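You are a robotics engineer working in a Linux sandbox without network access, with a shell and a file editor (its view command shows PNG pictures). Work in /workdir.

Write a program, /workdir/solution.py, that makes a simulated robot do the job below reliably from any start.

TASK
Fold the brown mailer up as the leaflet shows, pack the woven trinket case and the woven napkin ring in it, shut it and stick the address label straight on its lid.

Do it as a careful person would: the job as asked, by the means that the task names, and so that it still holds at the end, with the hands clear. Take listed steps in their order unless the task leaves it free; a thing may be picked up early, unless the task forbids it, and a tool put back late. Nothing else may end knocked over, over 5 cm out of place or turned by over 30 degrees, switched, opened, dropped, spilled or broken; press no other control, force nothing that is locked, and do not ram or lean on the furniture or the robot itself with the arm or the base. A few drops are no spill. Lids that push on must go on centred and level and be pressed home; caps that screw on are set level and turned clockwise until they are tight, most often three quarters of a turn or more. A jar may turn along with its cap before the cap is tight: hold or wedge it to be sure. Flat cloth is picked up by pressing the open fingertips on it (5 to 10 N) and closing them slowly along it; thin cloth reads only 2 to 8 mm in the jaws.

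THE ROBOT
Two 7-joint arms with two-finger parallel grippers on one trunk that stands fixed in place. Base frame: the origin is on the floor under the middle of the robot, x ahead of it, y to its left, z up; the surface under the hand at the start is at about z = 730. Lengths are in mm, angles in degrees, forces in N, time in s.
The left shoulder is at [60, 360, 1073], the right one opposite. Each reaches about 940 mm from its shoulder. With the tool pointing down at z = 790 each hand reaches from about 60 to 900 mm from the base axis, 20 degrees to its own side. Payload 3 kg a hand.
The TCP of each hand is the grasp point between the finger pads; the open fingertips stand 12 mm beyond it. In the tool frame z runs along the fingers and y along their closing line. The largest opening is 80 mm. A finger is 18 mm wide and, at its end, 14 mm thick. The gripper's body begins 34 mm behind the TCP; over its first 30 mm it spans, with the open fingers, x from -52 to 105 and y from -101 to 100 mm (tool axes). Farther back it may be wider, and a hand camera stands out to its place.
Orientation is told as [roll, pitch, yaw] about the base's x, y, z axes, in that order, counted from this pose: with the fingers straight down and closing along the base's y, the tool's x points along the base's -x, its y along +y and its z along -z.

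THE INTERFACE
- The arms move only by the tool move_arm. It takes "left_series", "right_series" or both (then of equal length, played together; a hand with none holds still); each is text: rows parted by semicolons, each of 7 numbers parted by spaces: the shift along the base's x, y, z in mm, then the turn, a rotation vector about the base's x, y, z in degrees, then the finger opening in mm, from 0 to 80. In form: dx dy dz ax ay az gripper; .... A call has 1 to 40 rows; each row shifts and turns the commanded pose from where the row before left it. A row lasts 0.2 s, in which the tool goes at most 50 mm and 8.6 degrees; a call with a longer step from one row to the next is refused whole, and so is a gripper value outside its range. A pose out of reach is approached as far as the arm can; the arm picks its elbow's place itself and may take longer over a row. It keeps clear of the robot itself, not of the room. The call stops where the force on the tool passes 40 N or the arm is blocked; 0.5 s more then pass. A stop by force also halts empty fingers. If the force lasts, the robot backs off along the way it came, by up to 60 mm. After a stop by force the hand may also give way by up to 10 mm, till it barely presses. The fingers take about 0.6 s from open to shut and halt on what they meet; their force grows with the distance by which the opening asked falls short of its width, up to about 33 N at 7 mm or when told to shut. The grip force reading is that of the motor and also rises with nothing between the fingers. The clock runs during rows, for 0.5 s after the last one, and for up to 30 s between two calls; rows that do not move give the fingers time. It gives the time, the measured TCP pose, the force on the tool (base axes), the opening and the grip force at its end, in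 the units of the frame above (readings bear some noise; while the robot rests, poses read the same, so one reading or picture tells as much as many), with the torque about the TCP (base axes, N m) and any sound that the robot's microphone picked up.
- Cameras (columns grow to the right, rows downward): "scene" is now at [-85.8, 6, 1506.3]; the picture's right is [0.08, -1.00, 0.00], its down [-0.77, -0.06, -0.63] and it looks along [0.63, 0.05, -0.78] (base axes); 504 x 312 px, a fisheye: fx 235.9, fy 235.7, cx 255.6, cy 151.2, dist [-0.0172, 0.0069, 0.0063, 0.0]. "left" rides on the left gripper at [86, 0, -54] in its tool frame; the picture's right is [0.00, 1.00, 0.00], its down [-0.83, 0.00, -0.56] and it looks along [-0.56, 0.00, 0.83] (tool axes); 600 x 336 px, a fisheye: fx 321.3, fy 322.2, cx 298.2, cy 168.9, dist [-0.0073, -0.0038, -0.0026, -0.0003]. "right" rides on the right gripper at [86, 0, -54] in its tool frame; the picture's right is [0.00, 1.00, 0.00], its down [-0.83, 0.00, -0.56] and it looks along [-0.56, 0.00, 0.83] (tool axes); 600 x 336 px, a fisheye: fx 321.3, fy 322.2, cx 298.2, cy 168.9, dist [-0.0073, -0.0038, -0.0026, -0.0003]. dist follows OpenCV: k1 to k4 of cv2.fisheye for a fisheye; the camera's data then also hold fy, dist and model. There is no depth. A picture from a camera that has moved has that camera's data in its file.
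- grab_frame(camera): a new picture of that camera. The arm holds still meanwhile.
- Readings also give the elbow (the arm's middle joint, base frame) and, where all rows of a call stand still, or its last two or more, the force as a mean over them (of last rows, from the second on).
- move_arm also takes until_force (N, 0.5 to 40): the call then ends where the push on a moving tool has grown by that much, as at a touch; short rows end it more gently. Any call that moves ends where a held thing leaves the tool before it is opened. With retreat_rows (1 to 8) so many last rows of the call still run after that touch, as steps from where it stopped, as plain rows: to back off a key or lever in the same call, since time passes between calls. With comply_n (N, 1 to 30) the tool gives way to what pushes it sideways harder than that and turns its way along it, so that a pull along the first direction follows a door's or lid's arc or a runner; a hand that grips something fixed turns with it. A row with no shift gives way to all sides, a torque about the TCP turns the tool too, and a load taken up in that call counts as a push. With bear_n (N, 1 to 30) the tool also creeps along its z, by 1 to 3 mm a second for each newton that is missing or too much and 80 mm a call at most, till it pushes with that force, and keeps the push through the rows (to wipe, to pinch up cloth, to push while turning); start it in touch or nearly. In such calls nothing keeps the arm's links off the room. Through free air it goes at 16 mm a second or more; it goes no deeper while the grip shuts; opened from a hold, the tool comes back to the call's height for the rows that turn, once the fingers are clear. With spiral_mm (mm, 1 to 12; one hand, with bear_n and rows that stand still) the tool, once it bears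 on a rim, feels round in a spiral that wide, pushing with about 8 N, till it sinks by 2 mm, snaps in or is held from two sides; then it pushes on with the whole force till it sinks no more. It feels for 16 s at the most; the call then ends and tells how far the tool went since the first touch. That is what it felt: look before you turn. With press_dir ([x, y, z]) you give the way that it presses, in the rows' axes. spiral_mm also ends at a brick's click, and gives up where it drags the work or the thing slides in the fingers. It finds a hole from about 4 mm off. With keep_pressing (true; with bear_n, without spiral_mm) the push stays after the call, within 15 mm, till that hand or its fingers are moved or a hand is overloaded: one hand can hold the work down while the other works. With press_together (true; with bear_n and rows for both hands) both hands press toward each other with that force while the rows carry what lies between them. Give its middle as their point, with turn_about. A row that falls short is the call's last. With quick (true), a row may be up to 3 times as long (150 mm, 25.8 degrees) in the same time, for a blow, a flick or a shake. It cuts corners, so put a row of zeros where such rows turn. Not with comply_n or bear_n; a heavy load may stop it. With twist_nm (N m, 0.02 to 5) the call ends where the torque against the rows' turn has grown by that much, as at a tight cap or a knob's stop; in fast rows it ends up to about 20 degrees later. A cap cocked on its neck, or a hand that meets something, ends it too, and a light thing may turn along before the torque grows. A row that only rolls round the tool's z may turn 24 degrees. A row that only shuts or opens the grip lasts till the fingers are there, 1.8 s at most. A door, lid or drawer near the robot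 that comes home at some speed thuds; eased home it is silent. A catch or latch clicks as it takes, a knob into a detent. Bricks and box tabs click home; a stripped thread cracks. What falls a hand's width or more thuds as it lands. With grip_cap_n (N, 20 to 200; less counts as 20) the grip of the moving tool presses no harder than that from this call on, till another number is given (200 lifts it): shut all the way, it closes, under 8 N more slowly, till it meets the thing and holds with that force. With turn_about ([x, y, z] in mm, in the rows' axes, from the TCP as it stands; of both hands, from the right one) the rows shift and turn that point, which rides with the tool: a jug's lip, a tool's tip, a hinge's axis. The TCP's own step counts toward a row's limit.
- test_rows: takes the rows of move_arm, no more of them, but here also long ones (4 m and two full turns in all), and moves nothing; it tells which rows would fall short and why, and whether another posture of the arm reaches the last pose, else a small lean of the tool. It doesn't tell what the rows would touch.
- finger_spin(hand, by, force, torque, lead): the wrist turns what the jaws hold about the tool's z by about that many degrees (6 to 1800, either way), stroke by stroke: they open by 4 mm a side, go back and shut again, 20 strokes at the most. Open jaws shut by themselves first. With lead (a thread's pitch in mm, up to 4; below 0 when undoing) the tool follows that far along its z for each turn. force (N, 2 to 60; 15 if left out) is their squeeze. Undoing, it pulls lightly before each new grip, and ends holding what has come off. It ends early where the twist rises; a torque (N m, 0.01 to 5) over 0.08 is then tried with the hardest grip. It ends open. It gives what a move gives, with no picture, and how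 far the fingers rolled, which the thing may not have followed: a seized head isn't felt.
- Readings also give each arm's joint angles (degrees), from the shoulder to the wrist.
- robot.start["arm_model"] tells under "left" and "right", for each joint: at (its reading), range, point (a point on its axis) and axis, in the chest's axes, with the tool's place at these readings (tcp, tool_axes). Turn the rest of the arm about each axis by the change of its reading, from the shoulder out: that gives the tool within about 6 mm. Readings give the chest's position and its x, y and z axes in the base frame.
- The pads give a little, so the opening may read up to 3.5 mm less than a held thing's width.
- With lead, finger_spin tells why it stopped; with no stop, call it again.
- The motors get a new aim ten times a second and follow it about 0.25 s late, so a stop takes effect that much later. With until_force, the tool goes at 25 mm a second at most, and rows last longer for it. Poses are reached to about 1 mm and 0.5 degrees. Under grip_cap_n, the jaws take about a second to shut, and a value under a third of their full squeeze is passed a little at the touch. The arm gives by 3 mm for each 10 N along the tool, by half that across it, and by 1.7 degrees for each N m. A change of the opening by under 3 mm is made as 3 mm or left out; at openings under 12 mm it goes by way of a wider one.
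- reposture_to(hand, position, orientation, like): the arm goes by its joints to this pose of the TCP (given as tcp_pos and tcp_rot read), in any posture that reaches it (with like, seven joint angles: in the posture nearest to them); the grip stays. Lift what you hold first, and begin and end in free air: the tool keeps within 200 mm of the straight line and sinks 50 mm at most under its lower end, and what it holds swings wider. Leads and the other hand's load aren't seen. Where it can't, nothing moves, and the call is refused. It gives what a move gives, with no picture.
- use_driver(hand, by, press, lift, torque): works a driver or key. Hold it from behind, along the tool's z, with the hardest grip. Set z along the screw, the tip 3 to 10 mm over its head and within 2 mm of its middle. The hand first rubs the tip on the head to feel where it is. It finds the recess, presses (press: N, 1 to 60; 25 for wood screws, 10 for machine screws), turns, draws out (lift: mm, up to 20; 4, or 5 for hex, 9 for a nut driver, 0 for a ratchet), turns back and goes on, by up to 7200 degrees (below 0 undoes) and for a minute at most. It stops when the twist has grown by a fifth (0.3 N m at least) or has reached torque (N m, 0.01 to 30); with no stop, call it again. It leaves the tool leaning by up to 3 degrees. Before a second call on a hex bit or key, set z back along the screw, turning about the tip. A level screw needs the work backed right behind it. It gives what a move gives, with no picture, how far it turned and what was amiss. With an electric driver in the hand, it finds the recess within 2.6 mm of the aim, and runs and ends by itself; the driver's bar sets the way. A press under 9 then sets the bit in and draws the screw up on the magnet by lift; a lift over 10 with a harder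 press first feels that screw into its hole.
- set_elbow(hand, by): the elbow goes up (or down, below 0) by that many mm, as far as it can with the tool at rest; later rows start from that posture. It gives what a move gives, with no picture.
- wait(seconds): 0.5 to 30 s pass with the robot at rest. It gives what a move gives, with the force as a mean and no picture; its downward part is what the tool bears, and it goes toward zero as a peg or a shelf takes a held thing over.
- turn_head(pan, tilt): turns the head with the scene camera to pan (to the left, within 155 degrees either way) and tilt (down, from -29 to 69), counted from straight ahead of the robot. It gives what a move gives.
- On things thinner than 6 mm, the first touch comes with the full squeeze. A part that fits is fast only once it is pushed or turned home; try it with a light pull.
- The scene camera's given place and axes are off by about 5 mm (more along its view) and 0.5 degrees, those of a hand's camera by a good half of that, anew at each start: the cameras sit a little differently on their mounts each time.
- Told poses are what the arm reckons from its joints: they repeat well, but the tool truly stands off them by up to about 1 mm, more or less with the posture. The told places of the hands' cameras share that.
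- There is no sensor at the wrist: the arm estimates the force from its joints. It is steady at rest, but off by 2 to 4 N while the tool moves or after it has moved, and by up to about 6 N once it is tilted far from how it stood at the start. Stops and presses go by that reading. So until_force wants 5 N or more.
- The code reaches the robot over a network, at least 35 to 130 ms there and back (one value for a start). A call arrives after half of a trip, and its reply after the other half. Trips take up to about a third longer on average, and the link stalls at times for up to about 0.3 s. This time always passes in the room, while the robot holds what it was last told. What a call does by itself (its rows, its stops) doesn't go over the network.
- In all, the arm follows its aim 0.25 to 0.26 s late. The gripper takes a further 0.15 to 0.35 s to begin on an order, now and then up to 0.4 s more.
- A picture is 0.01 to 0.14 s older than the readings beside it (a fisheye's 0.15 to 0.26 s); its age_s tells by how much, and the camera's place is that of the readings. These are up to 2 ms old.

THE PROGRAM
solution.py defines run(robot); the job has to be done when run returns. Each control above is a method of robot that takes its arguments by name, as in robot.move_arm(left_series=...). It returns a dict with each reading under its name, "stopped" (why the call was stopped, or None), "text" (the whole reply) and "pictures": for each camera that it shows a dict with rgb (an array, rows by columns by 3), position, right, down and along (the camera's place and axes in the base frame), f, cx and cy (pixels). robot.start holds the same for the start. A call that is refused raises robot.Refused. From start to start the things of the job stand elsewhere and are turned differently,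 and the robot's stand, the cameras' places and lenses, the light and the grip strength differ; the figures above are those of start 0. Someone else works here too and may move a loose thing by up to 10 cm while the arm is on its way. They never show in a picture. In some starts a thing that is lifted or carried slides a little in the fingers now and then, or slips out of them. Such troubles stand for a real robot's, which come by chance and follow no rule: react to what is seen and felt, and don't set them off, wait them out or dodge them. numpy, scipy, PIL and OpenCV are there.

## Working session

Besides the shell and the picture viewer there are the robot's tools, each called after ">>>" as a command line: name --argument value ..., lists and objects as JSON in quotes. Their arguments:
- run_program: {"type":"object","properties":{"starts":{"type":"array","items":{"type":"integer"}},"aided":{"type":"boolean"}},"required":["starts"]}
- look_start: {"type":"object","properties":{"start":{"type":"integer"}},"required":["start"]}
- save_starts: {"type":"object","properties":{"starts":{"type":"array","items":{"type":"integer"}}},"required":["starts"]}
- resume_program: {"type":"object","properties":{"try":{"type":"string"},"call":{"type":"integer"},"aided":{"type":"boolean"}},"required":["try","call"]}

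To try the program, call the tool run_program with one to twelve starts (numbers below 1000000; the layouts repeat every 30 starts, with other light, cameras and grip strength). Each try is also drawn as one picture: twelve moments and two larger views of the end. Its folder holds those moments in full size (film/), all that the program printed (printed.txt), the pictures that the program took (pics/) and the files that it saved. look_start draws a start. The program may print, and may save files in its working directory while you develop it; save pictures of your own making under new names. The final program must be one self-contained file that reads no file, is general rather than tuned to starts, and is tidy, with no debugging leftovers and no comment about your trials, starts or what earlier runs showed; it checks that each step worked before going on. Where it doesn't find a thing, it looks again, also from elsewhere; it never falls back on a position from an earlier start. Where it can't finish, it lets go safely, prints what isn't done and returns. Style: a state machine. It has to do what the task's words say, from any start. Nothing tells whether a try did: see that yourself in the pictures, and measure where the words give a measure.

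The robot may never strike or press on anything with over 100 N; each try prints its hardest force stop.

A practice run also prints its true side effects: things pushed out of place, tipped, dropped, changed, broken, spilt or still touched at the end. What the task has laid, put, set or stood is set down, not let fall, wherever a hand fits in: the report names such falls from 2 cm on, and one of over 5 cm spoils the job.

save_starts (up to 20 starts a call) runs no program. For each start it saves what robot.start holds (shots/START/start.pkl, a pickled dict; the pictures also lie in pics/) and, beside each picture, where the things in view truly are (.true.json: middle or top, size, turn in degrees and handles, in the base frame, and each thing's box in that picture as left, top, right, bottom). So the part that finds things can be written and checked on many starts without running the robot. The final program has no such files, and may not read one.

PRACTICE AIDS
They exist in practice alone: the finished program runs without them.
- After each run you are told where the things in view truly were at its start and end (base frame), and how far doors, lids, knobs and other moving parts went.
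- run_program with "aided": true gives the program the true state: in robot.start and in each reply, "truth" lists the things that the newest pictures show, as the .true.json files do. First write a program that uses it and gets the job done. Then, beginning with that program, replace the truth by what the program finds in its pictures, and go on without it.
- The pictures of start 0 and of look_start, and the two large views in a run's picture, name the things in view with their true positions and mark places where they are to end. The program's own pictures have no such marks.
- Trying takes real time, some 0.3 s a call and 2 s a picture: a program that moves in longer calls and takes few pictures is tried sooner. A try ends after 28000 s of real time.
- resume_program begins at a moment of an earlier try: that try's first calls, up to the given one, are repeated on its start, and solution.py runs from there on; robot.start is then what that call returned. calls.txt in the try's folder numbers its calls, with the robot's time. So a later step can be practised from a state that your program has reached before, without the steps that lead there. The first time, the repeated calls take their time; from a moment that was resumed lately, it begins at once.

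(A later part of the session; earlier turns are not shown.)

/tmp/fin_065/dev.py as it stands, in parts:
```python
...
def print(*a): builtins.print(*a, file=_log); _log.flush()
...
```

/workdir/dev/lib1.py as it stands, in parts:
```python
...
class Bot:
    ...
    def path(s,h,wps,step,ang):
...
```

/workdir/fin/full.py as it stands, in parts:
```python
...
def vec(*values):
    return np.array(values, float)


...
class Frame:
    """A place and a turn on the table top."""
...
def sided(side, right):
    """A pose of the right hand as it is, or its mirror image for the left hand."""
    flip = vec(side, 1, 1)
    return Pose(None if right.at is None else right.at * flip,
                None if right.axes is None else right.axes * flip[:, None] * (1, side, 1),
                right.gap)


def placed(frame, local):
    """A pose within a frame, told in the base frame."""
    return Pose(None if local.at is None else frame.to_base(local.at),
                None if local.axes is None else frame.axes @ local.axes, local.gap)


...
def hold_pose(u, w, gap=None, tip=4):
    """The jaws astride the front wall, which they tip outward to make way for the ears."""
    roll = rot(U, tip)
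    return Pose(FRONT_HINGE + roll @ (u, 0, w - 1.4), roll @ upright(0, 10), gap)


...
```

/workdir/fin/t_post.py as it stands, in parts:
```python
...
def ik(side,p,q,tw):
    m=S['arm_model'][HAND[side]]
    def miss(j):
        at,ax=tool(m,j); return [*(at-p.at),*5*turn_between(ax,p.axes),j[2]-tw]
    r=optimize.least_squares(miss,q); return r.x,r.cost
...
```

```bash
cd /workdir/fin && ./T 072_start0 "== right_ears" "END" 220; cat ../runs/073_start0/log.txt | sed 's/ J\[\[.*//' | cut -c1-200; tail -30 ../solution.py
```

```text
## 072_start0
== right_ears call 97 t135 cpu5 [  8  27  20 144 -48   2 -17] [  -6  -15   18  159   33   38 -105]
98 t136 locate_he r[201,-11,180] g79.9 F[1,-1,1] |  
   fit 100 R1 ['right'] q0.67 [470.3  -1.  -89.6] moved [1.  1.3 0.4] err [-1.   0.3  0.4]
101 t139 untwist r[199,-13,180] g79.9 F[0,0,0] |  
102 test every row is in reach
103 t140 fold_ears l[-67,-54,29] g2.9 F[-5,-2,17] |  
104 t142 fold_ears r[171,54,37] g36.4 F[0,-2,1] |  
105 t147 fold_ears r[68,6,34] g36.4 F[1,-1,1] | back=73 RbackEar=118 
106 t150 fold_ears r[165,21,32] g0.0 F[0,-1,2] | RbackEar=58 
107 t152 fold_ears r[105,18,27] g0.0 F[3,-1,0] | back=68 RbackEar=93 
108 t154 fold_ears r[72,39,27] g0.0 F[2,-2,1] | back=60 RbackEar=149 
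109 t161 fold_ears r[73,39,27] g0.0 F[3,-2,1] |  
   holder 2.9 [-0.3  2.  14.7] [-0.3 -0.1 -0.1]
110 t163 fold_ears r[160,0,70] g0.0 F[1,1,1] | RbackEar=88 
111 t166 fold_ears r[124,-129,26] g79.9 F[0,-1,1] | back=62 
112 t171 fold_ears r[68,-75,26] g79.9 F[3,1,0] | RfrontEar=155 
113 t177 fold_ears r[68,-75,26] g79.9 F[3,1,1] |  
114 t178 fold_ears r[135,-71,31] g79.9 F[-2,0,2] | RfrontEar=89 
115 t180 fold_ears r[159,-71,110] g79.9 F[-1,-2,1] |  
116 t181 fold_ears l[-67,-54,29] g2.9 F[1,2,4] |  
117 t183 locate_he r[199,-10,180] g79.9 F[0,-1,0] |  
   fit 119 R1 ['right'] q0.97 [471.2  -1.6 -90. ] moved [ 0.5  0.9 -0.4] err [-0.4  1.2  0. ]
   brown 0.0
== left_ears call 119 t184 cpu5 [  8  28  20 144 -48   3 -18] [ 23  -3   0 147 -12  40 -58]
120 t185 hold_fron r[147,-62,148] g40.0 F[2,0,1] |  
121 t187 untwist r[148,-62,148] g40.0 F[1,-1,2] |  
122 t188 hold_fron r[77,-57,82] g40.0 F[2,-3,0] |  
123 t189 hold_fron r[67,-53,26] g40.0 F[1,-2,3] |  
124 t190 hold_fron r[67,-54,26] g2.5 F[1,-2,3] |  
125 t191 hold_fron r[67,-53,26] g2.5 F[1,-2,6] |  
126 t193 let_go l[-67,-55,29] g39.6 F[-1,0,-1] |  
127 t194 let_go l[-80,-55,96] g39.6 F[0,2,-4] |  
128 t195 locate_he l[-200,-10,179] g79.6 F[1,1,-1] |  
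   fit 130 L1 ['left'] q0.72 [469.4  -0.9 -89.2] moved [-0.6 -1.8  0.7] err [-0.1 -0.6  0.8]
131 t198 untwist l[-200,-6,180] g79.6 F[-1,0,0] |  
132 t200 untwist l[-199,-6,180] g79.6 F[1,2,0] |  
133 test every row is in reach
134 t201 fold_ears r[67,-52,26] g2.5 F[3,-2,15] |  
135 t203 fold_ears l[-172,54,37] g36.0 F[0,2,-2] |  
136 t208 fold_ears l[-69,6,34] g35.6 F[-4,-3,2] | mailer[481,-9,731,-96,0] back=84 LbackEar=94 
137 t211 fold_ears l[-165,20,33] g0.0 F[1,0,0] | mailer[474,-4,731,-91,0] LbackEar=45 
138 t213 fold_ears l[-105,18,26] g0.0 F[-2,1,0] |  
139 t215 fold_ears l[-73,39,27] g0.0 F[-1,0,0] | back=73 
140 t222 fold_ears l[-73,39,27] g0.0 F[0,1,-1] |  
   holder 2.5 [-1.6 -2.8 13.6] [ 0.4 -0.2  0. ]
141 t224 fold_ears l[-160,-1,70] g0.0 F[0,1,-2] |  
142 t227 fold_ears l[-124,-129,26] g79.6 F[-1,1,0] |  
143 t232 fold_ears l[-68,-76,27] g79.6 F[-3,4,-1] | LfrontEar=157 
144 t237 fold_ears l[-68,-76,27] g79.6 F[-3,3,-1] |  
145 t239 fold_ears l[-135,-73,31] g79.6 F[-1,1,-2] | LfrontEar=91 
146 t241 fold_ears l[-160,-72,111] g79.6 F[0,2,-1] |  
147 t242 fold_ears r[68,-52,25] g2.9 F[-1,-1,10] |  
148 t244 locate_he l[-199,-11,181] g79.6 F[-1,3,-1] | mailer[471,-2,731,-90,0] 
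   fit 150 L1 ['left'] q0.95 [468.5  -1.8 -89.6] moved [ 0.8 -0.9 -0.4] err [-0.2 -2.5  0.4]
   brown 0.0
151 t248 left_ears l[-50,140,220] g75.6 F[0,1,-1] |  
152 t250 left_ears l[-49,117,163] g75.6 F[0,1,1] |  
153 t251 left_ears l[-51,7,170] g75.6 F[0,2,0] | back=92 
154 t253 left_ears l[-190,84,234] g75.6 F[0,2,-2] | back=80 
== left_wall call 154 t253 cpu5 [ 19   4  -1 127   2  53 -72] [ 25  25  14 148  13  -2 -67]
155 t254 locate_he l[-200,-10,181] g79.6 F[0,3,0] |  
   fit 157 L1 ['left'] q0.89 [467.9  -1.7 -89.8] moved [-0.  -0.6 -0.2] err [-0.3 -2.1  0.2]
158 test every row is in reach
159 t257 wedge_und l[-258,-15,87] g0.0 F[0,1,0] |  
160 t259 wedge_und l[-238,-15,9] g0.0 F[-1,2,0] r[71,-51,29] g2.9 F[-1,-2,4] | mailer[470,-3,746,-90,9] Router=9 
161 t260 wedge_und l[-211,-16,9] g0.0 F[0,1,-2] |  
162 t262 wedge_und r[68,-50,25] g2.9 F[3,-4,9] | mailer[471,-3,732,-90,0] Linner=4 Louter=9 Ltop=5 Router=1 
163 t266 fold_side l[-108,-16,92] g0.0 F[-1,0,0] | LbackEar=80 Linner=9 Louter=73 Ltop=22 
164 t268 fold_side l[-228,-16,117] g0.0 F[1,1,-3] | back=61 Linner=2 Louter=32 Ltop=11 
165 t271 fold_side l[-230,-10,52] g49.7 F[-5,1,2] | LbackEar=45 Linner=6 Louter=27 Ltop=17 
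166 t274 fold_side l[-140,-12,95] g50.0 F[-2,0,-1] | LbackEar=77 Louter=69 Ltop=34 
167 t276 fold_side l[-99,-12,92] g50.0 F[-1,0,0] | LbackEar=91 Linner=9 Louter=90 Ltop=38 
168 t277 fold_side l[-86,-12,65] g69.8 F[-3,0,3] | LbackEar=94 Linner=28 Ltop=59 
169 t279 fold_side l[-83,-11,36] g65.9 F[0,1,4] | LbackEar=90 Linner=62 Ltop=65 
170 t281 fold_side l[-83,-12,24] g38.5 F[1,1,3] | Linner=92 Ltop=58 
171 t282 fold_side l[-84,-12,21] g24.1 F[2,1,2] | mailer[471,0,731,-89,0] Linner=106 Ltop=53 
172 t283 lock_wall l[-86,-11,21] g17.3 F[-2,2,6] | Linner=115 
173 t285 lock_wall l[-86,-12,21] g16.6 F[-1,2,0] |  
174 t287 lock_wall l[-86,-11,21] g16.2 F[2,2,0] |  
175 t289 lock_wall l[-86,-12,21] g16.2 F[2,2,0] |  
TROUBLE left_wall the inner wall isn't folded in
END t289 label[689,-242,805,-92,0] mailer[471,-2,732,-89,0] back=62 front=85 LbackEar=90 LfrontEar=90 Linner=116 Louter=90 Ltop=52 RbackEar=87 RfrontEar=89 feeder[732,-243,767,-92,0] ring[609,280,740,26,0] case[389,280,7
120 t185 hold_fron r[147,-61,148] g40.0 F[1,1,1] | label[689,-242,805,-92,0] mailer[470,-2,731,-90,0] back=63 front=85 RbackEar=87 RfrontEar=89 feeder[732,-243,767,-92,0] ring[609,280,740,26,0] case[3
121 t187 untwist r[147,-62,148] g40.0 F[0,0,2] |  
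122 t188 hold_fron r[78,-57,83] g40.0 F[1,-1,2] |  
123 t189 hold_fron r[68,-53,27] g40.0 F[0,-2,2] |  
124 t190 hold_fron r[69,-53,26] g2.5 F[1,-1,2] |  
125 t191 hold_fron r[69,-53,26] g2.5 F[1,-2,6] |  
126 t193 let_go l[-67,-55,29] g39.6 F[0,0,-1] |  
127 t194 let_go l[-79,-56,97] g39.6 F[0,1,-2] |  
128 t195 locate_he l[-200,-10,179] g79.6 F[0,-1,-1] |  
   fit 130 L1 ['left'] q0.71 [469.4  -0.6 -89.3] moved [-1.  -1.9  0.7] err [-0.4 -1.6  0.7]
131 t198 untwist l[-199,-6,181] g79.6 F[0,1,1] |  
132 t200 untwist l[-199,-6,180] g79.6 F[-1,2,-1] |  
133 test every row is in reach
reposture test
134 t201 probe r[69,-52,26] g2.9 F[-1,0,7] |  
135 t202 probe r[69,-52,26] g2.9 F[0,0,7] |  
136 t203 probe r[69,-52,26] g2.9 F[0,-2,15] |  
137 t205 probe l[-171,55,37] g36.0 F[-1,1,-1] |  
139 t207 probe l[-131,57,29] g36.4 F[-12,4,0] | mailer[477,-7,731,-94,0] LbackEar=4 
      2.9 [-4.2 -5.1 15.7] [ 3.6 -3.4 -2.1] [-6.   0.9  0.4] [('RfrontEar', 89), ('LbackEar', 4), ('front', 85), ('Lwing', 0), ('LfrontEar', 0), ('RbackEar', 87)] -94.0
141 t208 probe l[-131,47,32] g36.4 F[-12,5,8] | LbackEar=11 
      2.9 [-2.8 -5.  13.4] [-0.9 -3.2 -2.7] [-3.3 -1.6  1.3] [('RfrontEar', 89), ('LbackEar', 11), ('front', 85), ('LfrontEar', 0), ('Lwing', 0), ('RbackEar', 87)] -94.0
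143 t208 probe l[-129,37,31] g36.4 F[-12,4,9] | LbackEar=16 
      2.9 [-2.8 -5.5 13.4] [-0.8 -3.6 -3. ] [-1.3 -1.2  1.2] [('RfrontEar', 89), ('LbackEar', 16), ('front', 85), ('LfrontEar', 0), ('RbackEar', 87), ('Lwing', 0)] -94.0
145 t210 probe l[-124,26,33] g35.6 F[-12,1,10] | LbackEar=26 
      2.9 [-2.9 -5.3 13.1] [-0.9 -3.8 -2.8] [-2.4  0.2 -1. ] [('RfrontEar', 89), ('LbackEar', 26), ('LfrontEar', 0), ('front', 85), ('RbackEar', 87), ('Lwing', 0)] -94.0
147 t210 probe l[-117,19,35] g35.6 F[-13,-4,6] | LbackEar=36 
      2.9 [-3.5 -5.7 14.3] [ 3.3 -3.7 -2.4] [-5.  -0.5 -0.4] [('RfrontEar', 89), ('LbackEar', 36), ('LfrontEar', 0), ('front', 85), ('RbackEar', 87), ('Lwing', 0)] -94.0
149 t212 probe l[-107,11,34] g35.6 F[-7,-3,4] | LbackEar=50 
      3.2 [-3.7 -5.  15.5] [-0.4 -4.3 -3.6] [-3.3  2.2 -1.3] [('RfrontEar', 89), ('LfrontEar', 0), ('LbackEar', 50), ('front', 85), ('RbackEar', 87), ('Lwing', 0)] -95.0
151 t213 probe l[-97,7,34] g35.6 F[-6,-3,3] | LbackEar=61 
      3.2 [-1.5 -3.8 13.4] [-1.4 -4.  -4.2] [-4.   2.4 -1.5] [('RfrontEar', 89), ('LfrontEar', 0), ('LbackEar', 61), ('front', 85), ('RbackEar', 87), ('Lwing', 0)] -95.0
153 t214 probe l[-87,4,34] g35.3 F[-7,-3,3] | mailer[480,-9,731,-96,0] LbackEar=72 
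      3.6 [-1.4 -3.3 13.8] [ 0.  -4.4 -4. ] [-5.2  2.8 -1.4] [('RfrontEar', 89), ('LfrontEar', 0), ('LbackEar', 72), ('front', 85), ('RbackEar', 87), ('Lwing', 0)] -96.0
155 t215 probe l[-76,4,34] g35.6 F[-4,-4,1] | LbackEar=84 
      3.6 [-1.  -2.  11.9] [-2.3 -4.6 -4.1] [-4.7  1.7 -1.3] [('RfrontEar', 89), ('LfrontEar', 0), ('LbackEar', 84), ('front', 84), ('RbackEar', 87), ('Lwing', 0)] -96.0
157 t216 probe l[-69,7,34] g35.6 F[-2,-3,2] | back=83 LbackEar=93 
      3.6 [-0.6 -3.3 10.8] [-1.7 -5.1 -4.2] [-3.2  0.1 -1.5] [('RfrontEar', 89), ('LfrontEar', 0), ('LbackEar', 93), ('front', 84), ('RbackEar', 87), ('Lwing', 0), ('back', 83)] -96.0
END t216 label[689,-242,805,-92,0] mailer[481,-9,731,-96,0] back=83 front=84 LbackEar=93 RbackEar=87 RfrontEar=89 feeder[732,-243,767,-92,0] ring[609,280,740,26,0] case[389,280,741,-166,0]
    if RESUME:
        st = pickle.load(open(RESUME, 'rb')); state = st['state']; _n[0] = st['n']; _T.update(st['T'])
        job.arms.aim = {s: Pose(*p) for s, p in st['aim'].items()}; job.arms.frame = Frame(*st['frame'])
        job.__dict__.update(st['plain']); job.__dict__.update({k: Frame(*v) for k, v in st['frames'].items()})
        by = {t.name: t for t in THINGS}; job.carried = by.get(st['carried'])
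        e, l, lf, lab, th = st['table']; job.table = Table(e, l); job.table.leaflet = lf; job.table.label = Frame(*lab); job.table.things = {by[k]: v for k, v in th.items()}
    try: job.run(state)
    except Halt:
        for c in ('scene', LEFT, RIGHT): job.arms.call('grab_frame', camera=c)
    except Exception: print(traceback.format_exc())
    _shown.clear(); print('END t%.0f' % job.arms.readings['clock'], _delta())
STOP=''; STRICT=1; RESUME='/workdir/runs/072_start0/state_119.pkl'

def probe(self):
    arms=self.arms; side=-1
    self.hold_front_wall(-side); self.locate_held(side)
    legs=fold_back_ear(); arms.limber(side, fold_back_ear() + fold_front_ear())
    print('reposture test'); h=arms.aimed(1); seed=arms.reading(1,'joint angles'); seed[2]+=6
    keep=arms.aim[1]; arms.reposture(1,h,arms.joints_for(1,h,seed)[0]); arms.go(1,STILL,STILL); arms.aim[1]=keep
    arms.shift(-side,0,0,-3.5)
    arms.play(side,legs[:1])
    arms.call('grab_frame',camera='scene')
    for p in legs[1].poses:
        arms.play(side,[Leg([p],10)])
        r=arms.call('grab_frame',camera='scene')
        T={t['name']:t for t in r['truth']}
        print('     ',arms.gap(1),arms.reading(1,'wrist_force'),arms.reading(1,'torque')*10,arms.reading(-1,'torque')*10,[( _short(n),round(t['now'])) for n,t in T.items() if 'now' in t and ('Ear' in _short(n) or _short(n) in ('back','front','lid','Lwing'))], T.get('brown mailer',{}).get('yaw'))
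    arms.call('grab_frame',camera='left');arms.call('grab_frame',camera='right')
    raise Halt()
Job.left_ears=probe
```

```bash
cd /workdir/fin && ./T 072_start10 "== right_ears" "END" 200; ./T 070_start24 "== right_ears" "== left_wall" 200
```

```text
## 072_start10
== right_ears call 84 t132 cpu4 [   9   21   18  151   54    1 -119] [  -1  -35   20  174   40   42 -104]
85 t133 locate_he r[199,-11,180] g80.1 F[0,-1,-1] |  
   fit 87 R1 ['right'] q0.71 [494.8 148.1 -89.8] moved [ 1.9 -0.2  0.2] err [-0.1 -0.2  0.2]
88 t136 untwist r[198,-11,180] g80.1 F[0,-1,0] |  
89 test every row is in reach
90 t137 fold_ears l[-67,-53,28] g2.8 F[0,-6,16] |  
91 t140 fold_ears r[171,54,37] g36.4 F[0,1,1] |  
92 t144 fold_ears r[68,7,33] g36.4 F[0,0,-1] | back=73 RbackEar=117 
93 t148 fold_ears r[166,21,33] g0.0 F[1,0,-3] | RbackEar=58 
94 t150 fold_ears r[105,19,28] g0.0 F[2,0,0] | back=69 RbackEar=91 
95 t153 fold_ears r[73,40,28] g0.0 F[2,-2,0] | back=58 RbackEar=148 
96 t159 fold_ears r[73,40,28] g0.0 F[2,-1,0] |  
   holder 2.8 [-4.4  0.2 14.6] [ 0.1 -0.3  0. ]
97 t162 fold_ears r[161,0,70] g0.0 F[0,0,0] | RbackEar=87 
98 t164 fold_ears r[124,-128,27] g80.1 F[1,0,1] | back=63 
99 t169 fold_ears r[68,-74,27] g80.1 F[2,1,-1] | RfrontEar=154 
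100 t175 fold_ears r[68,-74,27] g80.1 F[2,0,-1] |  
101 t176 fold_ears r[134,-70,31] g80.1 F[-1,0,0] | RfrontEar=89 
102 t178 fold_ears r[159,-70,110] g80.1 F[0,-1,0] |  
103 t178 fold_ears l[-68,-52,27] g2.8 F[-1,-1,3] |  
104 t180 locate_he r[200,-9,180] g80.1 F[1,-2,-2] |  
   fit 106 R1 ['right'] q0.96 [494.6 147.9 -89.8] moved [ 0.2 -0.2 -0. ] err [ 0.1 -0.4  0.2]
   brown 0.0
== left_ears call 106 t181 cpu4 [   8   21   18  151   53    1 -119] [-14  18  53 127 -26  50 -34]
107 t182 hold_fron r[147,-61,148] g39.9 F[1,-1,0] |  
108 t184 untwist r[148,-62,147] g39.9 F[2,-1,-1] |  
109 t185 hold_fron r[79,-57,83] g39.9 F[-1,-2,0] |  
110 t186 hold_fron r[68,-54,27] g39.9 F[1,0,2] |  
111 t187 hold_fron r[68,-53,27] g2.8 F[0,1,1] |  
112 t188 hold_fron r[68,-53,27] g2.8 F[2,0,5] |  
113 t190 let_go l[-67,-53,26] g39.9 F[0,-1,0] |  
114 t190 let_go l[-79,-53,97] g39.9 F[-1,0,-2] |  
115 t192 locate_he l[-199,-10,179] g79.8 F[1,0,-2] |  
   fit 117 L1 ['left'] q0.71 [493.5 150.4 -89.2] moved [-2.6 -1.1  0.7] err [-1.4 -0.5 -0.2]
118 test every row is in reach
119 t194 fold_ears r[70,-52,27] g2.8 F[2,-4,12] |  
120 t197 fold_ears l[-171,53,36] g36.0 F[-2,-4,-2] |  
121 t202 fold_ears l[-69,5,33] g36.0 F[-2,-4,-2] | mailer[504,142,731,-96,0] back=85 LbackEar=94 
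122 t206 fold_ears l[-165,19,32] g0.0 F[0,-3,-3] | mailer[498,148,731,-91,0] LbackEar=45 
123 t207 fold_ears l[-104,16,26] g0.0 F[-1,-3,-2] |  
124 t210 fold_ears l[-73,38,27] g0.0 F[-1,-3,-2] | back=74 
125 t216 fold_ears l[-73,38,27] g0.0 F[-1,-2,-1] |  
   holder 2.8 [ 1.7 -2.2 11.7] [ 0.2 -0.1 -0.1]
126 t218 fold_ears l[-160,-1,69] g0.0 F[-1,-1,-2] |  
127 t222 fold_ears l[-124,-130,26] g79.4 F[0,-3,-2] |  
128 t226 fold_ears l[-67,-76,26] g79.8 F[-1,-1,-1] | LfrontEar=158 
129 t232 fold_ears l[-67,-76,26] g79.8 F[-1,-1,-1] |  
130 t234 fold_ears l[-134,-72,30] g79.4 F[1,-2,-3] | LfrontEar=92 
131 t235 fold_ears l[-158,-73,110] g79.4 F[-1,-2,-3] |  
132 t236 fold_ears r[70,-52,26] g2.8 F[2,1,4] |  
133 t237 locate_he l[-199,-10,180] g79.4 F[0,-2,-1] |  
135 pic left mailer[495,149,731,-90,0]
   fit 135 L1 ['left'] q0.97 [493.7 149.8 -89.7] moved [ 0.6  0.2 -0.5] err [-0.8 -1.3  0.3]
   brown 0.0
136 t241 left_ears l[-48,139,219] g75.6 F[-1,-1,-1] |  
137 t242 left_ears l[-49,116,163] g75.6 F[0,-1,-1] |  
138 t243 left_ears l[-49,6,169] g75.6 F[-1,0,0] | back=93 
139 t245 left_ears l[-189,83,234] g75.6 F[0,-1,-2] | back=80 
== left_wall call 139 t245 cpu4 [ 10   4  -8 127   1  54 -88] [ 37  35  10 125 -10  10 -37]
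140 t247 locate_he l[-199,-10,180] g79.4 F[1,-1,-2] |  
   fit 142 L1 ['left'] q0.93 [493.  150.4 -89.2] moved [-0.6 -0.7  0.5] err [-0.5 -1.  -0.2]
143 test every row is in reach
144 t250 wedge_und l[-257,-15,86] g0.0 F[0,-3,-2] |  
145 t251 wedge_und l[-237,-15,8] g0.0 F[1,-3,-2] r[74,-52,30] g2.8 F[1,0,5] | mailer[494,148,746,-89,9] Router=9 
146 t253 wedge_und l[-210,-15,7] g0.0 F[-1,-4,-2] |  
147 t254 wedge_und r[70,-52,26] g2.8 F[3,-2,5] | mailer[494,149,732,-89,0] Linner=4 Louter=8 Ltop=5 Router=1 
148 t258 fold_side l[-108,-15,92] g0.0 F[-3,-2,-2] | LbackEar=80 Linner=9 Louter=73 Ltop=23 
149 t260 fold_side l[-228,-15,115] g0.0 F[-1,-2,-1] | back=61 Linner=2 Louter=32 Ltop=11 
150 t263 fold_side l[-230,-10,50] g49.3 F[-3,-1,1] | LbackEar=46 Linner=6 Louter=27 Ltop=17 
151 t266 fold_side l[-139,-10,95] g50.0 F[-2,-1,0] | LbackEar=77 Louter=70 Ltop=33 
152 t268 fold_side l[-99,-10,92] g50.0 F[-3,-1,-2] | LbackEar=92 Linner=9 Louter=91 Ltop=37 
153 t270 fold_side l[-86,-10,65] g69.6 F[-1,-1,0] | LbackEar=94 Linner=28 Ltop=59 
154 t272 fold_side l[-82,-10,35] g65.8 F[0,-2,1] | LbackEar=89 Linner=63 Louter=87 Ltop=65 
155 t273 fold_side l[-83,-10,22] g38.5 F[1,-3,2] | Linner=93 Ltop=58 
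156 t274 fold_side l[-84,-10,20] g24.8 F[4,-4,0] | mailer[494,152,732,-89,0] Linner=105 Ltop=53 
157 t276 lock_wall l[-85,-10,19] g20.3 F[-1,-3,2] | Linner=113 Ltop=51 
158 t278 lock_wall l[-84,-10,21] g19.6 F[-1,-2,-3] |  
159 t280 lock_wall l[-84,-10,20] g19.6 F[-1,-2,-2] | mailer[494,149,732,-89,0] 
160 t281 lock_wall l[-84,-10,21] g19.6 F[-2,-2,-2] |  
TROUBLE left_wall the inner wall isn't folded in
END t281 label[467,-346,805,-70,0] mailer[494,150,732,-89,0] back=62 front=85 LbackEar=89 LfrontEar=90 Linner=114 Louter=90 Ltop=50 RbackEar=87 RfrontEar=89 feeder[508,-331,767,-70,0] ring[400,419,740
## 070_start24
== right_ears call 107 t166 cpu5 [ -3  34  24 132 -28  11 -47] [ -4  10  18 130  19  38 -90]
108 t167 locate_he r[201,-9,181] g79.9 F[1,2,2] |  
   fit 110 R1 ['right'] q0.71 [590.5  45.8 -89.5] moved [-0.8  1.5  0.5] err [-1.8  0.5  0.5]
111 t170 untwist r[201,-13,180] g79.9 F[-1,1,2] |  
112 test every row is in reach
113 t171 fold_ears l[-65,-53,28] g2.7 F[0,-1,12] |  
114 t174 fold_ears r[172,54,36] g36.0 F[1,5,1] |  
115 t179 fold_ears r[68,7,33] g36.0 F[2,3,-1] | back=73 RbackEar=117 
116 t183 fold_ears r[165,21,32] g0.0 F[0,3,0] | RbackEar=59 
117 t184 fold_ears r[105,18,27] g0.0 F[1,2,0] | back=70 RbackEar=91 
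118 t187 fold_ears r[73,39,26] g0.0 F[-2,1,1] | back=60 RbackEar=148 
119 t193 fold_ears r[73,39,27] g0.0 F[-2,1,1] |  
   holder 2.7 [ 0.1 -0.7 11.5] [0.2 0.  0.1]
120 t196 fold_ears r[160,0,69] g0.0 F[0,2,-1] | RbackEar=87 
121 t199 fold_ears r[124,-128,26] g79.6 F[-1,3,0] | back=63 
122 t204 fold_ears r[68,-75,27] g79.6 F[-1,5,1] | RfrontEar=151 
123 t210 fold_ears r[68,-75,27] g79.6 F[-1,5,1] |  
124 t212 fold_ears r[135,-72,31] g79.6 F[0,3,0] | RfrontEar=88 
125 t213 fold_ears r[161,-72,111] g79.6 F[-1,3,-1] |  
126 t214 fold_ears l[-65,-52,28] g2.7 F[1,1,2] |  
127 t215 locate_he r[201,-9,181] g79.6 F[0,2,0] |  
   fit 129 R1 ['right'] q0.91 [591.   46.2 -89.9] moved [-0.4  0.5 -0.4] err [-2.2  1.   0.1]
   brown 0.0
== left_ears call 129 t216 cpu6 [ -3  34  24 132 -28  11 -47] [ 34  15 -11 122  -6  46 -63]
130 t218 hold_fron r[149,-60,149] g39.4 F[-1,3,2] |  
131 t219 untwist r[147,-62,147] g39.4 F[-1,3,1] |  
132 t221 hold_fron r[79,-58,82] g39.4 F[-1,1,-1] |  
133 t222 hold_fron r[68,-54,27] g39.4 F[-1,3,1] |  
134 t223 hold_fron r[68,-54,27] g2.7 F[-1,2,2] |  
135 t224 hold_fron r[68,-53,27] g2.7 F[-1,0,6] |  
136 t226 let_go l[-65,-55,26] g39.4 F[-1,0,0] |  
137 t227 let_go l[-77,-55,96] g39.4 F[0,0,0] |  
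138 t228 locate_he l[-200,-10,179] g79.6 F[0,0,0] |  
   fit 140 L1 ['left'] q0.69 [590.8  44.9 -90.2] moved [ 1.3 -0.2 -0.3] err [ 0.1 -1.2 -0.2]
141 t232 untwist l[-201,-11,180] g79.6 F[-1,-2,-2] |  
142 test every row is in reach
143 t232 fold_ears r[67,-52,27] g2.4 F[-2,1,12] |  
144 t235 fold_ears l[-173,53,38] g36.0 F[1,0,2] |  
145 t240 fold_ears l[-70,6,33] g36.0 F[0,1,1] | back=74 LbackEar=113 
146 t243 fold_ears l[-166,20,32] g0.0 F[0,-1,-1] | LbackEar=56 
147 t245 fold_ears l[-106,18,27] g0.0 F[-2,2,-1] | mailer[593,44,731,-91,0] LbackEar=89 
148 t247 fold_ears l[-73,39,27] g0.0 F[0,-2,0] | back=59 LbackEar=145 
149 t254 fold_ears l[-74,39,27] g0.0 F[0,-2,0] |  
   holder 2.4 [ 1.2  1.5 13.8] [-0.4  0.1 -0. ]
150 t256 fold_ears l[-161,0,70] g0.0 F[1,1,-2] | LbackEar=85 
151 t259 fold_ears l[-124,-128,26] g79.9 F[0,0,1] | back=63 
152 t264 fold_ears l[-68,-75,27] g79.9 F[0,3,1] | LfrontEar=153 
153 t270 fold_ears l[-68,-74,27] g79.9 F[0,3,1] |  
154 t271 fold_ears l[-136,-71,31] g79.9 F[3,0,0] | LfrontEar=89 
155 t272 fold_ears l[-160,-72,110] g79.9 F[1,2,0] |  
156 t273 fold_ears r[67,-52,26] g2.7 F[-1,4,6] |  
157 t275 locate_he l[-201,-9,180] g79.9 F[1,-2,-3] |  
   fit 159 L1 ['left'] q0.97 [590.9  44.6 -90.2] moved [ 0.3  0.1 -0. ] err [ 0.4 -1.1 -0.2]
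   brown 0.0
160 t278 left_ears l[-51,141,220] g75.8 F[-1,-1,0] |  
161 t280 left_ears l[-50,117,164] g75.8 F[0,0,0] |  
162 t281 left_ears l[-51,7,170] g75.8 F[0,0,1] | back=92 
163 t283 left_ears l[-191,85,235] g75.8 F[1,1,-1] | back=80 
== left_wall call 163 t283 cpu6 [ 18  22  -8 102   4  61 -82] [ 21  36  13 124  -3  12 -57]
```

```bash
cd /workdir/fin && ./T 072_start2 "== right_ears" "END" 260 j | (head -3; echo ...; tail -12); ./T 072_start23 "== left_ears" "END" 300 j; ./T 072_start29 "== raise_walls" "END" 260 j; ./T 072_start17 "== make_room" "== bring" 230 | head -40
```

```text
## 072_start2
== right_ears call 147 t226 cpu6 [  -1   20   19  153   56    2 -130] [   2  -32   17  172   38   40 -104]
148 t228 locate_he r[200,-10,179] g80.0 F[2,-2,1] |   J[[5,21,39,118,-24,53,-31]]
...
## 072_start23
== left_ears call 106 t182 cpu4 [  -2   20   20  153   56    2 -130] [  3  22  41 118 -25  54 -30]
107 t183 hold_fron r[147,-62,148] g40.0 F[1,2,1] |   J[[3,21,43,131,-24,25,-26]]
108 t184 untwist r[148,-62,148] g40.0 F[1,1,-1] |   J[[27,16,21,132,-4,23,-40]]
109 t186 hold_fron r[82,-58,85] g40.0 F[0,0,1] |  !! right hand out of reach, approached as far as the arm can: row 3 (row 3: the arm would meet the other arm; short by 5.0 mm and 0.0 degrees)  J[[36,31,15,120,-12,20,-30]]
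TROUBLE left_ears out of reach, approached as far as the arm can: row 3 (row 3: the arm would meet the other arm; short by 5.0 mm and 0.0
END t186 ring[720,479,740,-52,0] case[636,480,741,40,0]
## 072_start29
== raise_walls call 58 t84 cpu4 [  2 -10  27 160   9  29 -69] [ 23  -6  14 158 -50  27 -68]
59 t88 raise_wal l[-218,3,150] g79.9 F[0,0,1] r[203,82,150] g0.0 F[2,-1,0] |   J[[-25,-65,80,174,76,56,-107],[32,-7,-5,159,5,25,-132]]
60 t90 raise_wal l[-68,-69,90] g79.9 F[1,-2,2] r[38,93,96] g0.0 F[0,0,-2] |   J[[-9,-73,103,162,83,54,-71],[38,19,0,131,39,42,-157]]
61 t92 untwist l[-68,-70,90] g79.9 F[0,-2,0] |   J[[-20,-30,101,167,39,16,-45]]
62 t94 untwist r[37,93,96] g0.0 F[1,0,-2] |   J[[18,20,20,132,30,39,-150]]
   fit 65 BLANK ['left', 'right'] q0.65 [321.4  25.2 -89.6] moved [ 0.9 -0.2 -0.2] err [ 2.8 -0.6  0.4]
66 t97 raise_wal l[-68.3,-75.2,0.2] g79.9 F[1,0,2] r[38,94,15] g0.0 F[1,0,-1] |   J[[-66,-32,149,161,44,-3,-46],[18,33,20,130,30,29,-154]]
67 t98 raise_wal r[38,94,8] g0.0 F[0,-1,1] |  !! touch  J[[18,34,20,129,30,29,-154]]
68 t100 bear r[37.7,94.1,6.5] g0.0 F[6,0,16] |   J[[18,34,20,129,30,28,-154]]
69 t102 raise_wal l[-68.1,-65.8,0.5] g79.9 F[1,0,0] |  !! touch  J[[-68,-32,149,161,42,-4,-47]]
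70 t106 raise_wal l[-69,53,153] g79.9 F[2,-2,0] | mailer[360,30,783,-91,73] back=70 front=5 lid=3  J[[-19,-12,71,164,33,3,-71]]
71 t108 raise_wal l[-68,52,131] g79.9 F[2,-3,0] |   J[[-21,-3,63,157,29,20,-75]]
72 t110 raise_wal l[-68,51,132] g2.7 F[4,-3,0] | mailer[373,30,783,-91,88] back=88  J[[-21,-3,63,157,30,20,-76]]
73 t111 let_up r[36,106,19] g0.0 F[0,-2,-2] | mailer[376,31,783,-90,87]  J[[18,33,20,128,29,31,-153]]
74 t115 raise_wal r[260,20,190] g0.0 F[1,1,0] |   J[[3,-32,20,172,40,40,-101]]
75 test every row is in reach
   bend 143
76 t118 raise_wal l[-70,157,83] g2.7 F[-2,3,13] | mailer[416,31,767,-89,144] back=139 front=-0 Louter=-3 lid=6  J[[-13,50,39,101,2,82,-59]]
77 t124 raise_wal l[-70,157,82] g2.7 F[-1,3,13] |   J[[-13,50,39,101,2,82,-59]]
78 t131 raise_wal l[-69,-51,29] g2.7 F[-1,0,1] | mailer[323,29,732,-90,0] back=70 front=88 Louter=1 lid=0 !! stopped in row 28 (left hand): the force on the tool passed its limit at 40 N (the readings are from after the stop); the commanded pose is now the mea
TROUBLE raise_walls stopped in row 28 (left hand): the force on the tool passed its limit at 40 N (the readings are from after the stop); the commanded pose is now the measured one
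END t131 label[506,-271,805,-108,0] mailer[323,29,732,-90,0] back=71 front=88 feeder[547,-285,767,-108,0] ring[400,480,740,-15,0] case[636,481,741,-7,0]
## 072_start17
== make_room call 16 t23 cpu2 [ 18 -14  10 150   3  44  26] [ 18 -14  11 149   4  45  26]
17 t27 pick l[-1,0,100] g72.0 F[0,1,0] |  
   thing 19 trinket case [578.4 261.2] err [0.4 0.2]
20 t29 pick l[0,0,32] g72.0 F[0,0,0] |  
21 t31 feel_down l[0,0,10] g72.0 F[0,0,0] |  
22 t33 pick l[0,0,10] g54.3 F[0,0,0] |  
23 t34 carry l[0,0,40] g54.3 F[0,0,0] | case[578,261,771,-82,0] 
24 t36 carry l[114,-32,40] g15.0 F[0,1,0] | case[591,331,741,-62,0] !! stopped in row 4 (left hand): the held thing left the tool; the commanded pose is now the measured one 
25 t37 carry l[1,0,39] g0.0 F[0,0,0] |  
make_room: the trinket case slipped out
26 t40 withdraw l[0,0,228] g0.0 F[0,0,0] |  
27 t41 withdraw r[636,-210,233] g80.0 F[0,0,0] |  
28 t42 withdraw r[636,-210,233] g80.0 F[0,0,0] |  
== make_room call 28 t42 cpu3 [-11  14  -1 116   0  50 -12] [ 18 -14  11 149   4  45  26]
29 t44 pick l[-21,-1,101] g22.1 F[1,-1,-1] |  
   thing 31 napkin ring [470.7 399.7] err [-0.3  0.7]
32 t47 pick l[-21,0,32] g22.1 F[0,1,1] |  
33 t48 feel_down l[-21,0,10] g22.1 F[0,0,0] |  
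34 t50 pick l[-21,0,10] g5.2 F[0,0,0] |  
35 t51 carry l[-21,0,40] g5.2 F[-1,1,-1] | ring[471,398,771,-63,0] 
36 t53 carry l[-22,0,40] g5.2 F[0,0,0] | ring[420,479,771,-63,0] 
37 t53 carry l[-21,0,24] g5.2 F[0,0,2] | ring[420,479,755,-63,0] 
38 t55 feel_down l[-21,0,9] g5.2 F[-1,1,1] | ring[420,479,741,-63,0] !! touch 
39 t56 set_down l[-21,0,9] g13.3 F[-1,1,1] |  
40 t58 let_up l[-21,0,33] g13.3 F[0,0,0] |  
41 t59 set_down l[-21,-1,93] g13.3 F[0,0,-1] |  
== bring_to_brink call 41 t59 cpu3 [-22   4   0 159  -1  18 -21] [ 18 -14  11 149   4  45  26]
```

```bash
cd /workdir/fin && cat ../runs/071_start18/log.txt | cut -c1-260 | tail -40; cat t_post.py | head -60
```

```text
== right_ears call 175 t279 cpu1 [  63   25  -39  149   84   22 -144] [  5 -21  20 164  37  36 -96]
   elbow [  53.7   22.6  -29.9  149.1   81.1   18.2 -143.3] [-65.7 -53.4  29.1] [-1.6  1.1  5.9]
177 t282 locate_he r[200,-9,180] g79.9 F[0,-1,4] | label[561,-226,805,-121,0] mailer[495,194,732,-90,0] back=69 front=86 feeder[598,-248,767,-121,0] leaflet[848,-43,863,-92,0] ring[748,223,740,14,0] case[641,480,741,152,0]  J[[8,19,34,120,-21,52,-34]]
   fit 179 R1 ['right'] q0.73 [496.  195.3 -89.9] moved [-0.3  1.   0.1] err [-1.3  1.   0.1]
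180 t285 untwist r[200,-12,180] g79.9 F[0,-2,1] |   J[[40,15,2,121,-9,50,-42]]
181 test every row is in reach
182 t286 fold_ears l[-65,-54,29] g2.6 F[0,-2,17] |   J[[54,23,-30,149,81,18,-144]]
183 t288 fold_ears r[171,54,37] g36.5 F[-2,0,3] |   J[[6,43,32,116,55,14,-116]]
184 t295 fold_ears r[69,8,33] g36.5 F[0,-2,2] | back=73 RbackEar=116  J[[12,53,42,115,43,-16,-59]]
185 t298 fold_ears r[164,21,32] g0.0 F[-1,-1,4] | RbackEar=60  J[[62,38,-17,120,38,14,2]]
186 t300 fold_ears r[105,19,27] g0.0 F[0,-1,3] | back=68 RbackEar=92  J[[63,42,-16,112,30,17,14]]
187 t303 fold_ears r[72,40,27] g0.0 F[0,-1,3] | back=59 RbackEar=150  J[[52,45,-6,105,8,19,30]]
188 t310 fold_ears r[72,40,27] g0.0 F[1,0,3] |   J[[52,45,-6,105,8,19,30]]
   holder 2.6 [-0.8  1.8 14.5] [ 0.2 -0.2  0.1]
189 t313 fold_ears r[159,1,69] g0.0 F[-1,-2,3] | RbackEar=88  J[[49,29,-6,127,8,12,26]]
190 t316 fold_ears r[124,-128,27] g79.9 F[-1,-1,2] | back=62  J[[22,35,26,138,-11,-4,-38]]
191 t320 fold_ears r[67,-74,26] g79.9 F[0,0,2] | RfrontEar=152  J[[24,41,25,123,-11,5,-38]]
192 t326 fold_ears r[67,-74,26] g79.9 F[0,0,2] |   J[[24,41,25,123,-11,5,-38]]
193 t328 fold_ears r[134,-71,31] g79.9 F[-1,-1,3] | RfrontEar=88  J[[14,37,29,132,-13,2,-42]]
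194 t329 fold_ears r[159,-71,110] g79.9 F[-1,0,1] |   J[[-3,25,45,139,-8,10,-45]]
195 t330 fold_ears l[-65,-54,28] g2.6 F[-2,2,4] |   J[[53,23,-29,149,82,18,-144]]
196 t331 locate_he r[200,-9,180] g79.9 F[-1,0,2] |   J[[8,18,34,120,-20,52,-35]]
   fit 198 R1 ['right'] q0.92 [496.9 195.  -89.9] moved [0.3 0.9 0. ] err [-1.   0.9  0.1]
   brown 0.0
== left_ears call 198 t332 cpu1 [  53   23  -29  149   82   18 -144] [  8  18  34 120 -20  52 -35]
199 t334 hold_fron r[148,-60,148] g40.1 F[-1,0,2] |   J[[7,18,38,133,-16,23,-34]]
200 t335 untwist r[147,-61,147] g40.1 F[-2,-1,1] |   J[[26,15,20,134,-2,22,-43]]
201 t336 hold_fron r[87,-58,87] g40.1 F[-1,0,1] |  !! right hand out of reach, approached as far as the arm can: row 3 (row 3: the arm would meet the other arm; short by 10.0 mm and 0.0 degrees)  J[[34,29,15,123,-10,19,-34]]
TROUBLE left_ears out of reach, approached as far as the arm can: row 3 (row 3: the arm would meet the other arm; short by 10.0 mm and 0.0
END t336 label[561,-226,805,-121,0] mailer[495,194,732,-90,0] back=63 front=85 RbackEar=88 RfrontEar=88 feeder[598,-248,767,-121,0] leaflet[848,-43,863,-92,0] ring[748,223,740,14,0] case[641,480,741,152,0]
import pickle,sys
exec(''.join(open(f'/workdir/fin/p{k}.py').read() for k in (1,3,4)))
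S=pickle.load(open('/workdir/shots/4/start.pkl','rb')); np.set_printoptions(precision=0,suppress=True,linewidth=200)
def tool(model,j):
    at, axes = vec(*model["tcp"]), np.transpose(model["tool_axes"])
    for i in reversed(range(7)):
        turn = rot(model["axis"][i], j[i] - model["at"][i])
        at, axes = turn @ (at - model["point"][i]) + model["point"][i], turn @ axes
    return at+(0,0,1073), axes
def ik(side,p,q,tw):
    m=S['arm_model'][HAND[side]]
    def miss(j):
        at,ax=tool(m,j); return [*(at-p.at),*5*turn_between(ax,p.axes),j[2]-tw]
    r=optimize.least_squares(miss,q); return r.x,r.cost
M={'bear':fold_back_ear(),'fear':fold_front_ear(),'straight':straighten_back_wall(),'flap':[Leg([wedge_pose(250,90),wedge_pose(230,12)])]+raise_flap(),'roll':roll_flap_over(),'wing':fold_wing()+leave_wing(),'sq':square_wing(),'tuck':fold_tuck()+lower_lid(),'hold':take_front_wall(39,40,4)}
if __name__=='__main__':
  for x,y in eval(sys.argv[1]):
    f=Frame(x,y,-90); print('work',x,y)
    for name,legs in M.items():
      row=[]
      for tw in eval(sys.argv[2]):
        q=vec(10,10,tw,135,0,40,-60); Q=[]
        cur=placed(f,OVER_FLAP)
        for l in legs:
            for p in in_rows(cur,Leg([placed(f,a) for a in l.poses],60,15)):
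                q,c=ik(1,p,q,tw); Q.append(q); cur=p
        Q=np.array(Q); row.append('tw%d J2 %d..%d J4 %d J5 %d..%d J6 %d..%d J7 %d..%d'%(tw,Q[:,1].min(),Q[:,1].max(),Q[:,3].max(),Q[:,4].min(),Q[:,4].max(),Q[:,5].min(),Q[:,5].max(),Q[:,6].min(),Q[:,6].max()))
      print('%-8s'%name,' | '.join(row))
```

```bash
cd /workdir/fin && cat > /tmp/t1.py <<'E'
import sys; sys.path.insert(0,'/workdir/fin')
from t_post import *
for x,y in ((433,0),(470,0),(470,100),(440,150),(495,148),(495,195),(450,210),(560,225),(577,45)):
    f=Frame(x,y,-90); print(x,y)
    for side in (-1,1):
        q=vec(0,20,20,150,30 if side<0 else 0,10,-90); out=[]
        for tw in (20,30,40,50,60):
            p=placed(f,sided(side,hold_pose(68,39)))
            q,c=ik(side,p,q,tw); out.append(str(q.round().astype(int).tolist()).replace(' ',''))
        print('  ',side,*out)
E
python3 /tmp/t1.py
```

```text
433 0
   -1 [29,23,18,151,31,-4,-77] [26,24,22,151,39,-6,-85] [22,26,27,149,53,-8,-98] [2,42,50,131,106,-27,-159] [-7,51,60,133,95,-37,-154]
   1 [29,23,18,151,31,-4,-78] [26,24,22,151,39,-6,-85] [22,26,27,149,53,-8,-98] [2,42,50,131,106,-27,-159] [-7,51,60,133,95,-37,-154]
470 0
   -1 [8,28,20,144,-48,2,-18] [-4,31,30,141,-65,8,-5] [-15,36,40,140,-75,14,1] [-26,43,50,139,-83,23,4] [-36,55,60,139,-91,36,5]
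   1 [8,28,20,144,-48,3,-18] [-4,31,30,141,-65,8,-5] [-15,36,40,140,-75,14,1] [-26,43,50,139,-83,23,4] [-36,55,60,139,-91,36,5]
470 100
   -1 [15,22,20,151,57,-1,-114] [5,22,27,155,36,-5,-97] [2,23,31,154,44,-6,-105] [-14,39,50,135,111,-23,-177] [-23,47,60,138,98,-32,-168]
   1 [21,33,20,133,-38,8,-17] [9,36,30,131,-55,13,-4] [-1,41,40,129,-67,20,3] [-11,49,50,128,-77,28,7] [-21,60,60,127,-87,40,9]
440 150
   -1 [13,19,20,153,87,0,-146] [3,21,30,154,84,-4,-144] [-9,23,40,157,67,-8,-130] [-19,31,50,148,99,-16,-166] [-29,39,60,149,90,-25,-161]
   1 [27,34,20,129,-39,10,-9] [16,38,30,127,-55,16,2] [6,43,40,125,-67,22,9] [-4,50,50,124,-77,30,13] [-13,61,60,124,-87,42,15]
495 148
   -1 [6,21,20,152,50,0,-116] [-6,22,26,155,24,-3,-96] [-8,23,29,155,30,-3,-101] [-10,23,33,155,38,-5,-109] [-31,48,60,135,102,-32,-182]
   1 [25,37,20,123,-31,13,-21] [14,41,30,121,-48,18,-9] [4,46,40,120,-61,24,-1] [-6,54,50,118,-73,33,4] [-14,64,60,118,-83,43,6]
495 195
   -1 [0,20,20,153,55,2,-127] [-15,21,28,157,23,-2,-102] [-17,22,31,157,28,-3,-107] [-19,22,35,157,35,-4,-113] [-22,24,39,156,47,-6,-124]
   1 [29,41,20,116,-30,17,-19] [19,45,30,114,-46,22,-9] [9,50,40,113,-59,28,-1] [1,57,50,111,-71,36,3] [-7,67,60,110,-82,46,6]
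450 210
   -1 [3,18,20,156,82,2,-151] [-8,19,30,156,77,-1,-147] [-20,21,40,160,59,-6,-133] [-26,23,46,160,61,-9,-136] [-40,38,60,149,96,-24,-177]
   1 [33,39,20,119,-34,16,-11] [22,43,30,117,-49,21,-1] [13,48,40,115,-62,27,6] [4,56,50,114,-73,35,10] [-4,66,60,113,-83,45,13]
560 225
   -1 [-13,24,20,147,16,5,-101] [-32,29,30,146,-31,7,-66] [-46,35,40,143,-55,13,-48] [-58,43,50,141,-70,22,-39] [-69,55,60,139,-82,35,-34]
   1 [29,48,20,101,-24,25,-27] [20,52,30,100,-39,29,-18] [12,57,40,98,-53,34,-12] [4,64,50,97,-65,41,-7] [-2,72,60,96,-77,49,-4]
577 45
   -1 [3,32,20,135,-16,8,-55] [-10,36,30,132,-41,12,-36] [-22,41,40,130,-58,19,-25] [-32,49,50,129,-71,27,-18] [-41,60,60,128,-82,39,-15]
   1 [12,36,20,125,-21,13,-42] [0,40,30,123,-42,17,-28] [-10,45,40,122,-57,23,-19] [-20,53,50,120,-69,31,-12] [-28,64,60,119,-81,42,-9]
```

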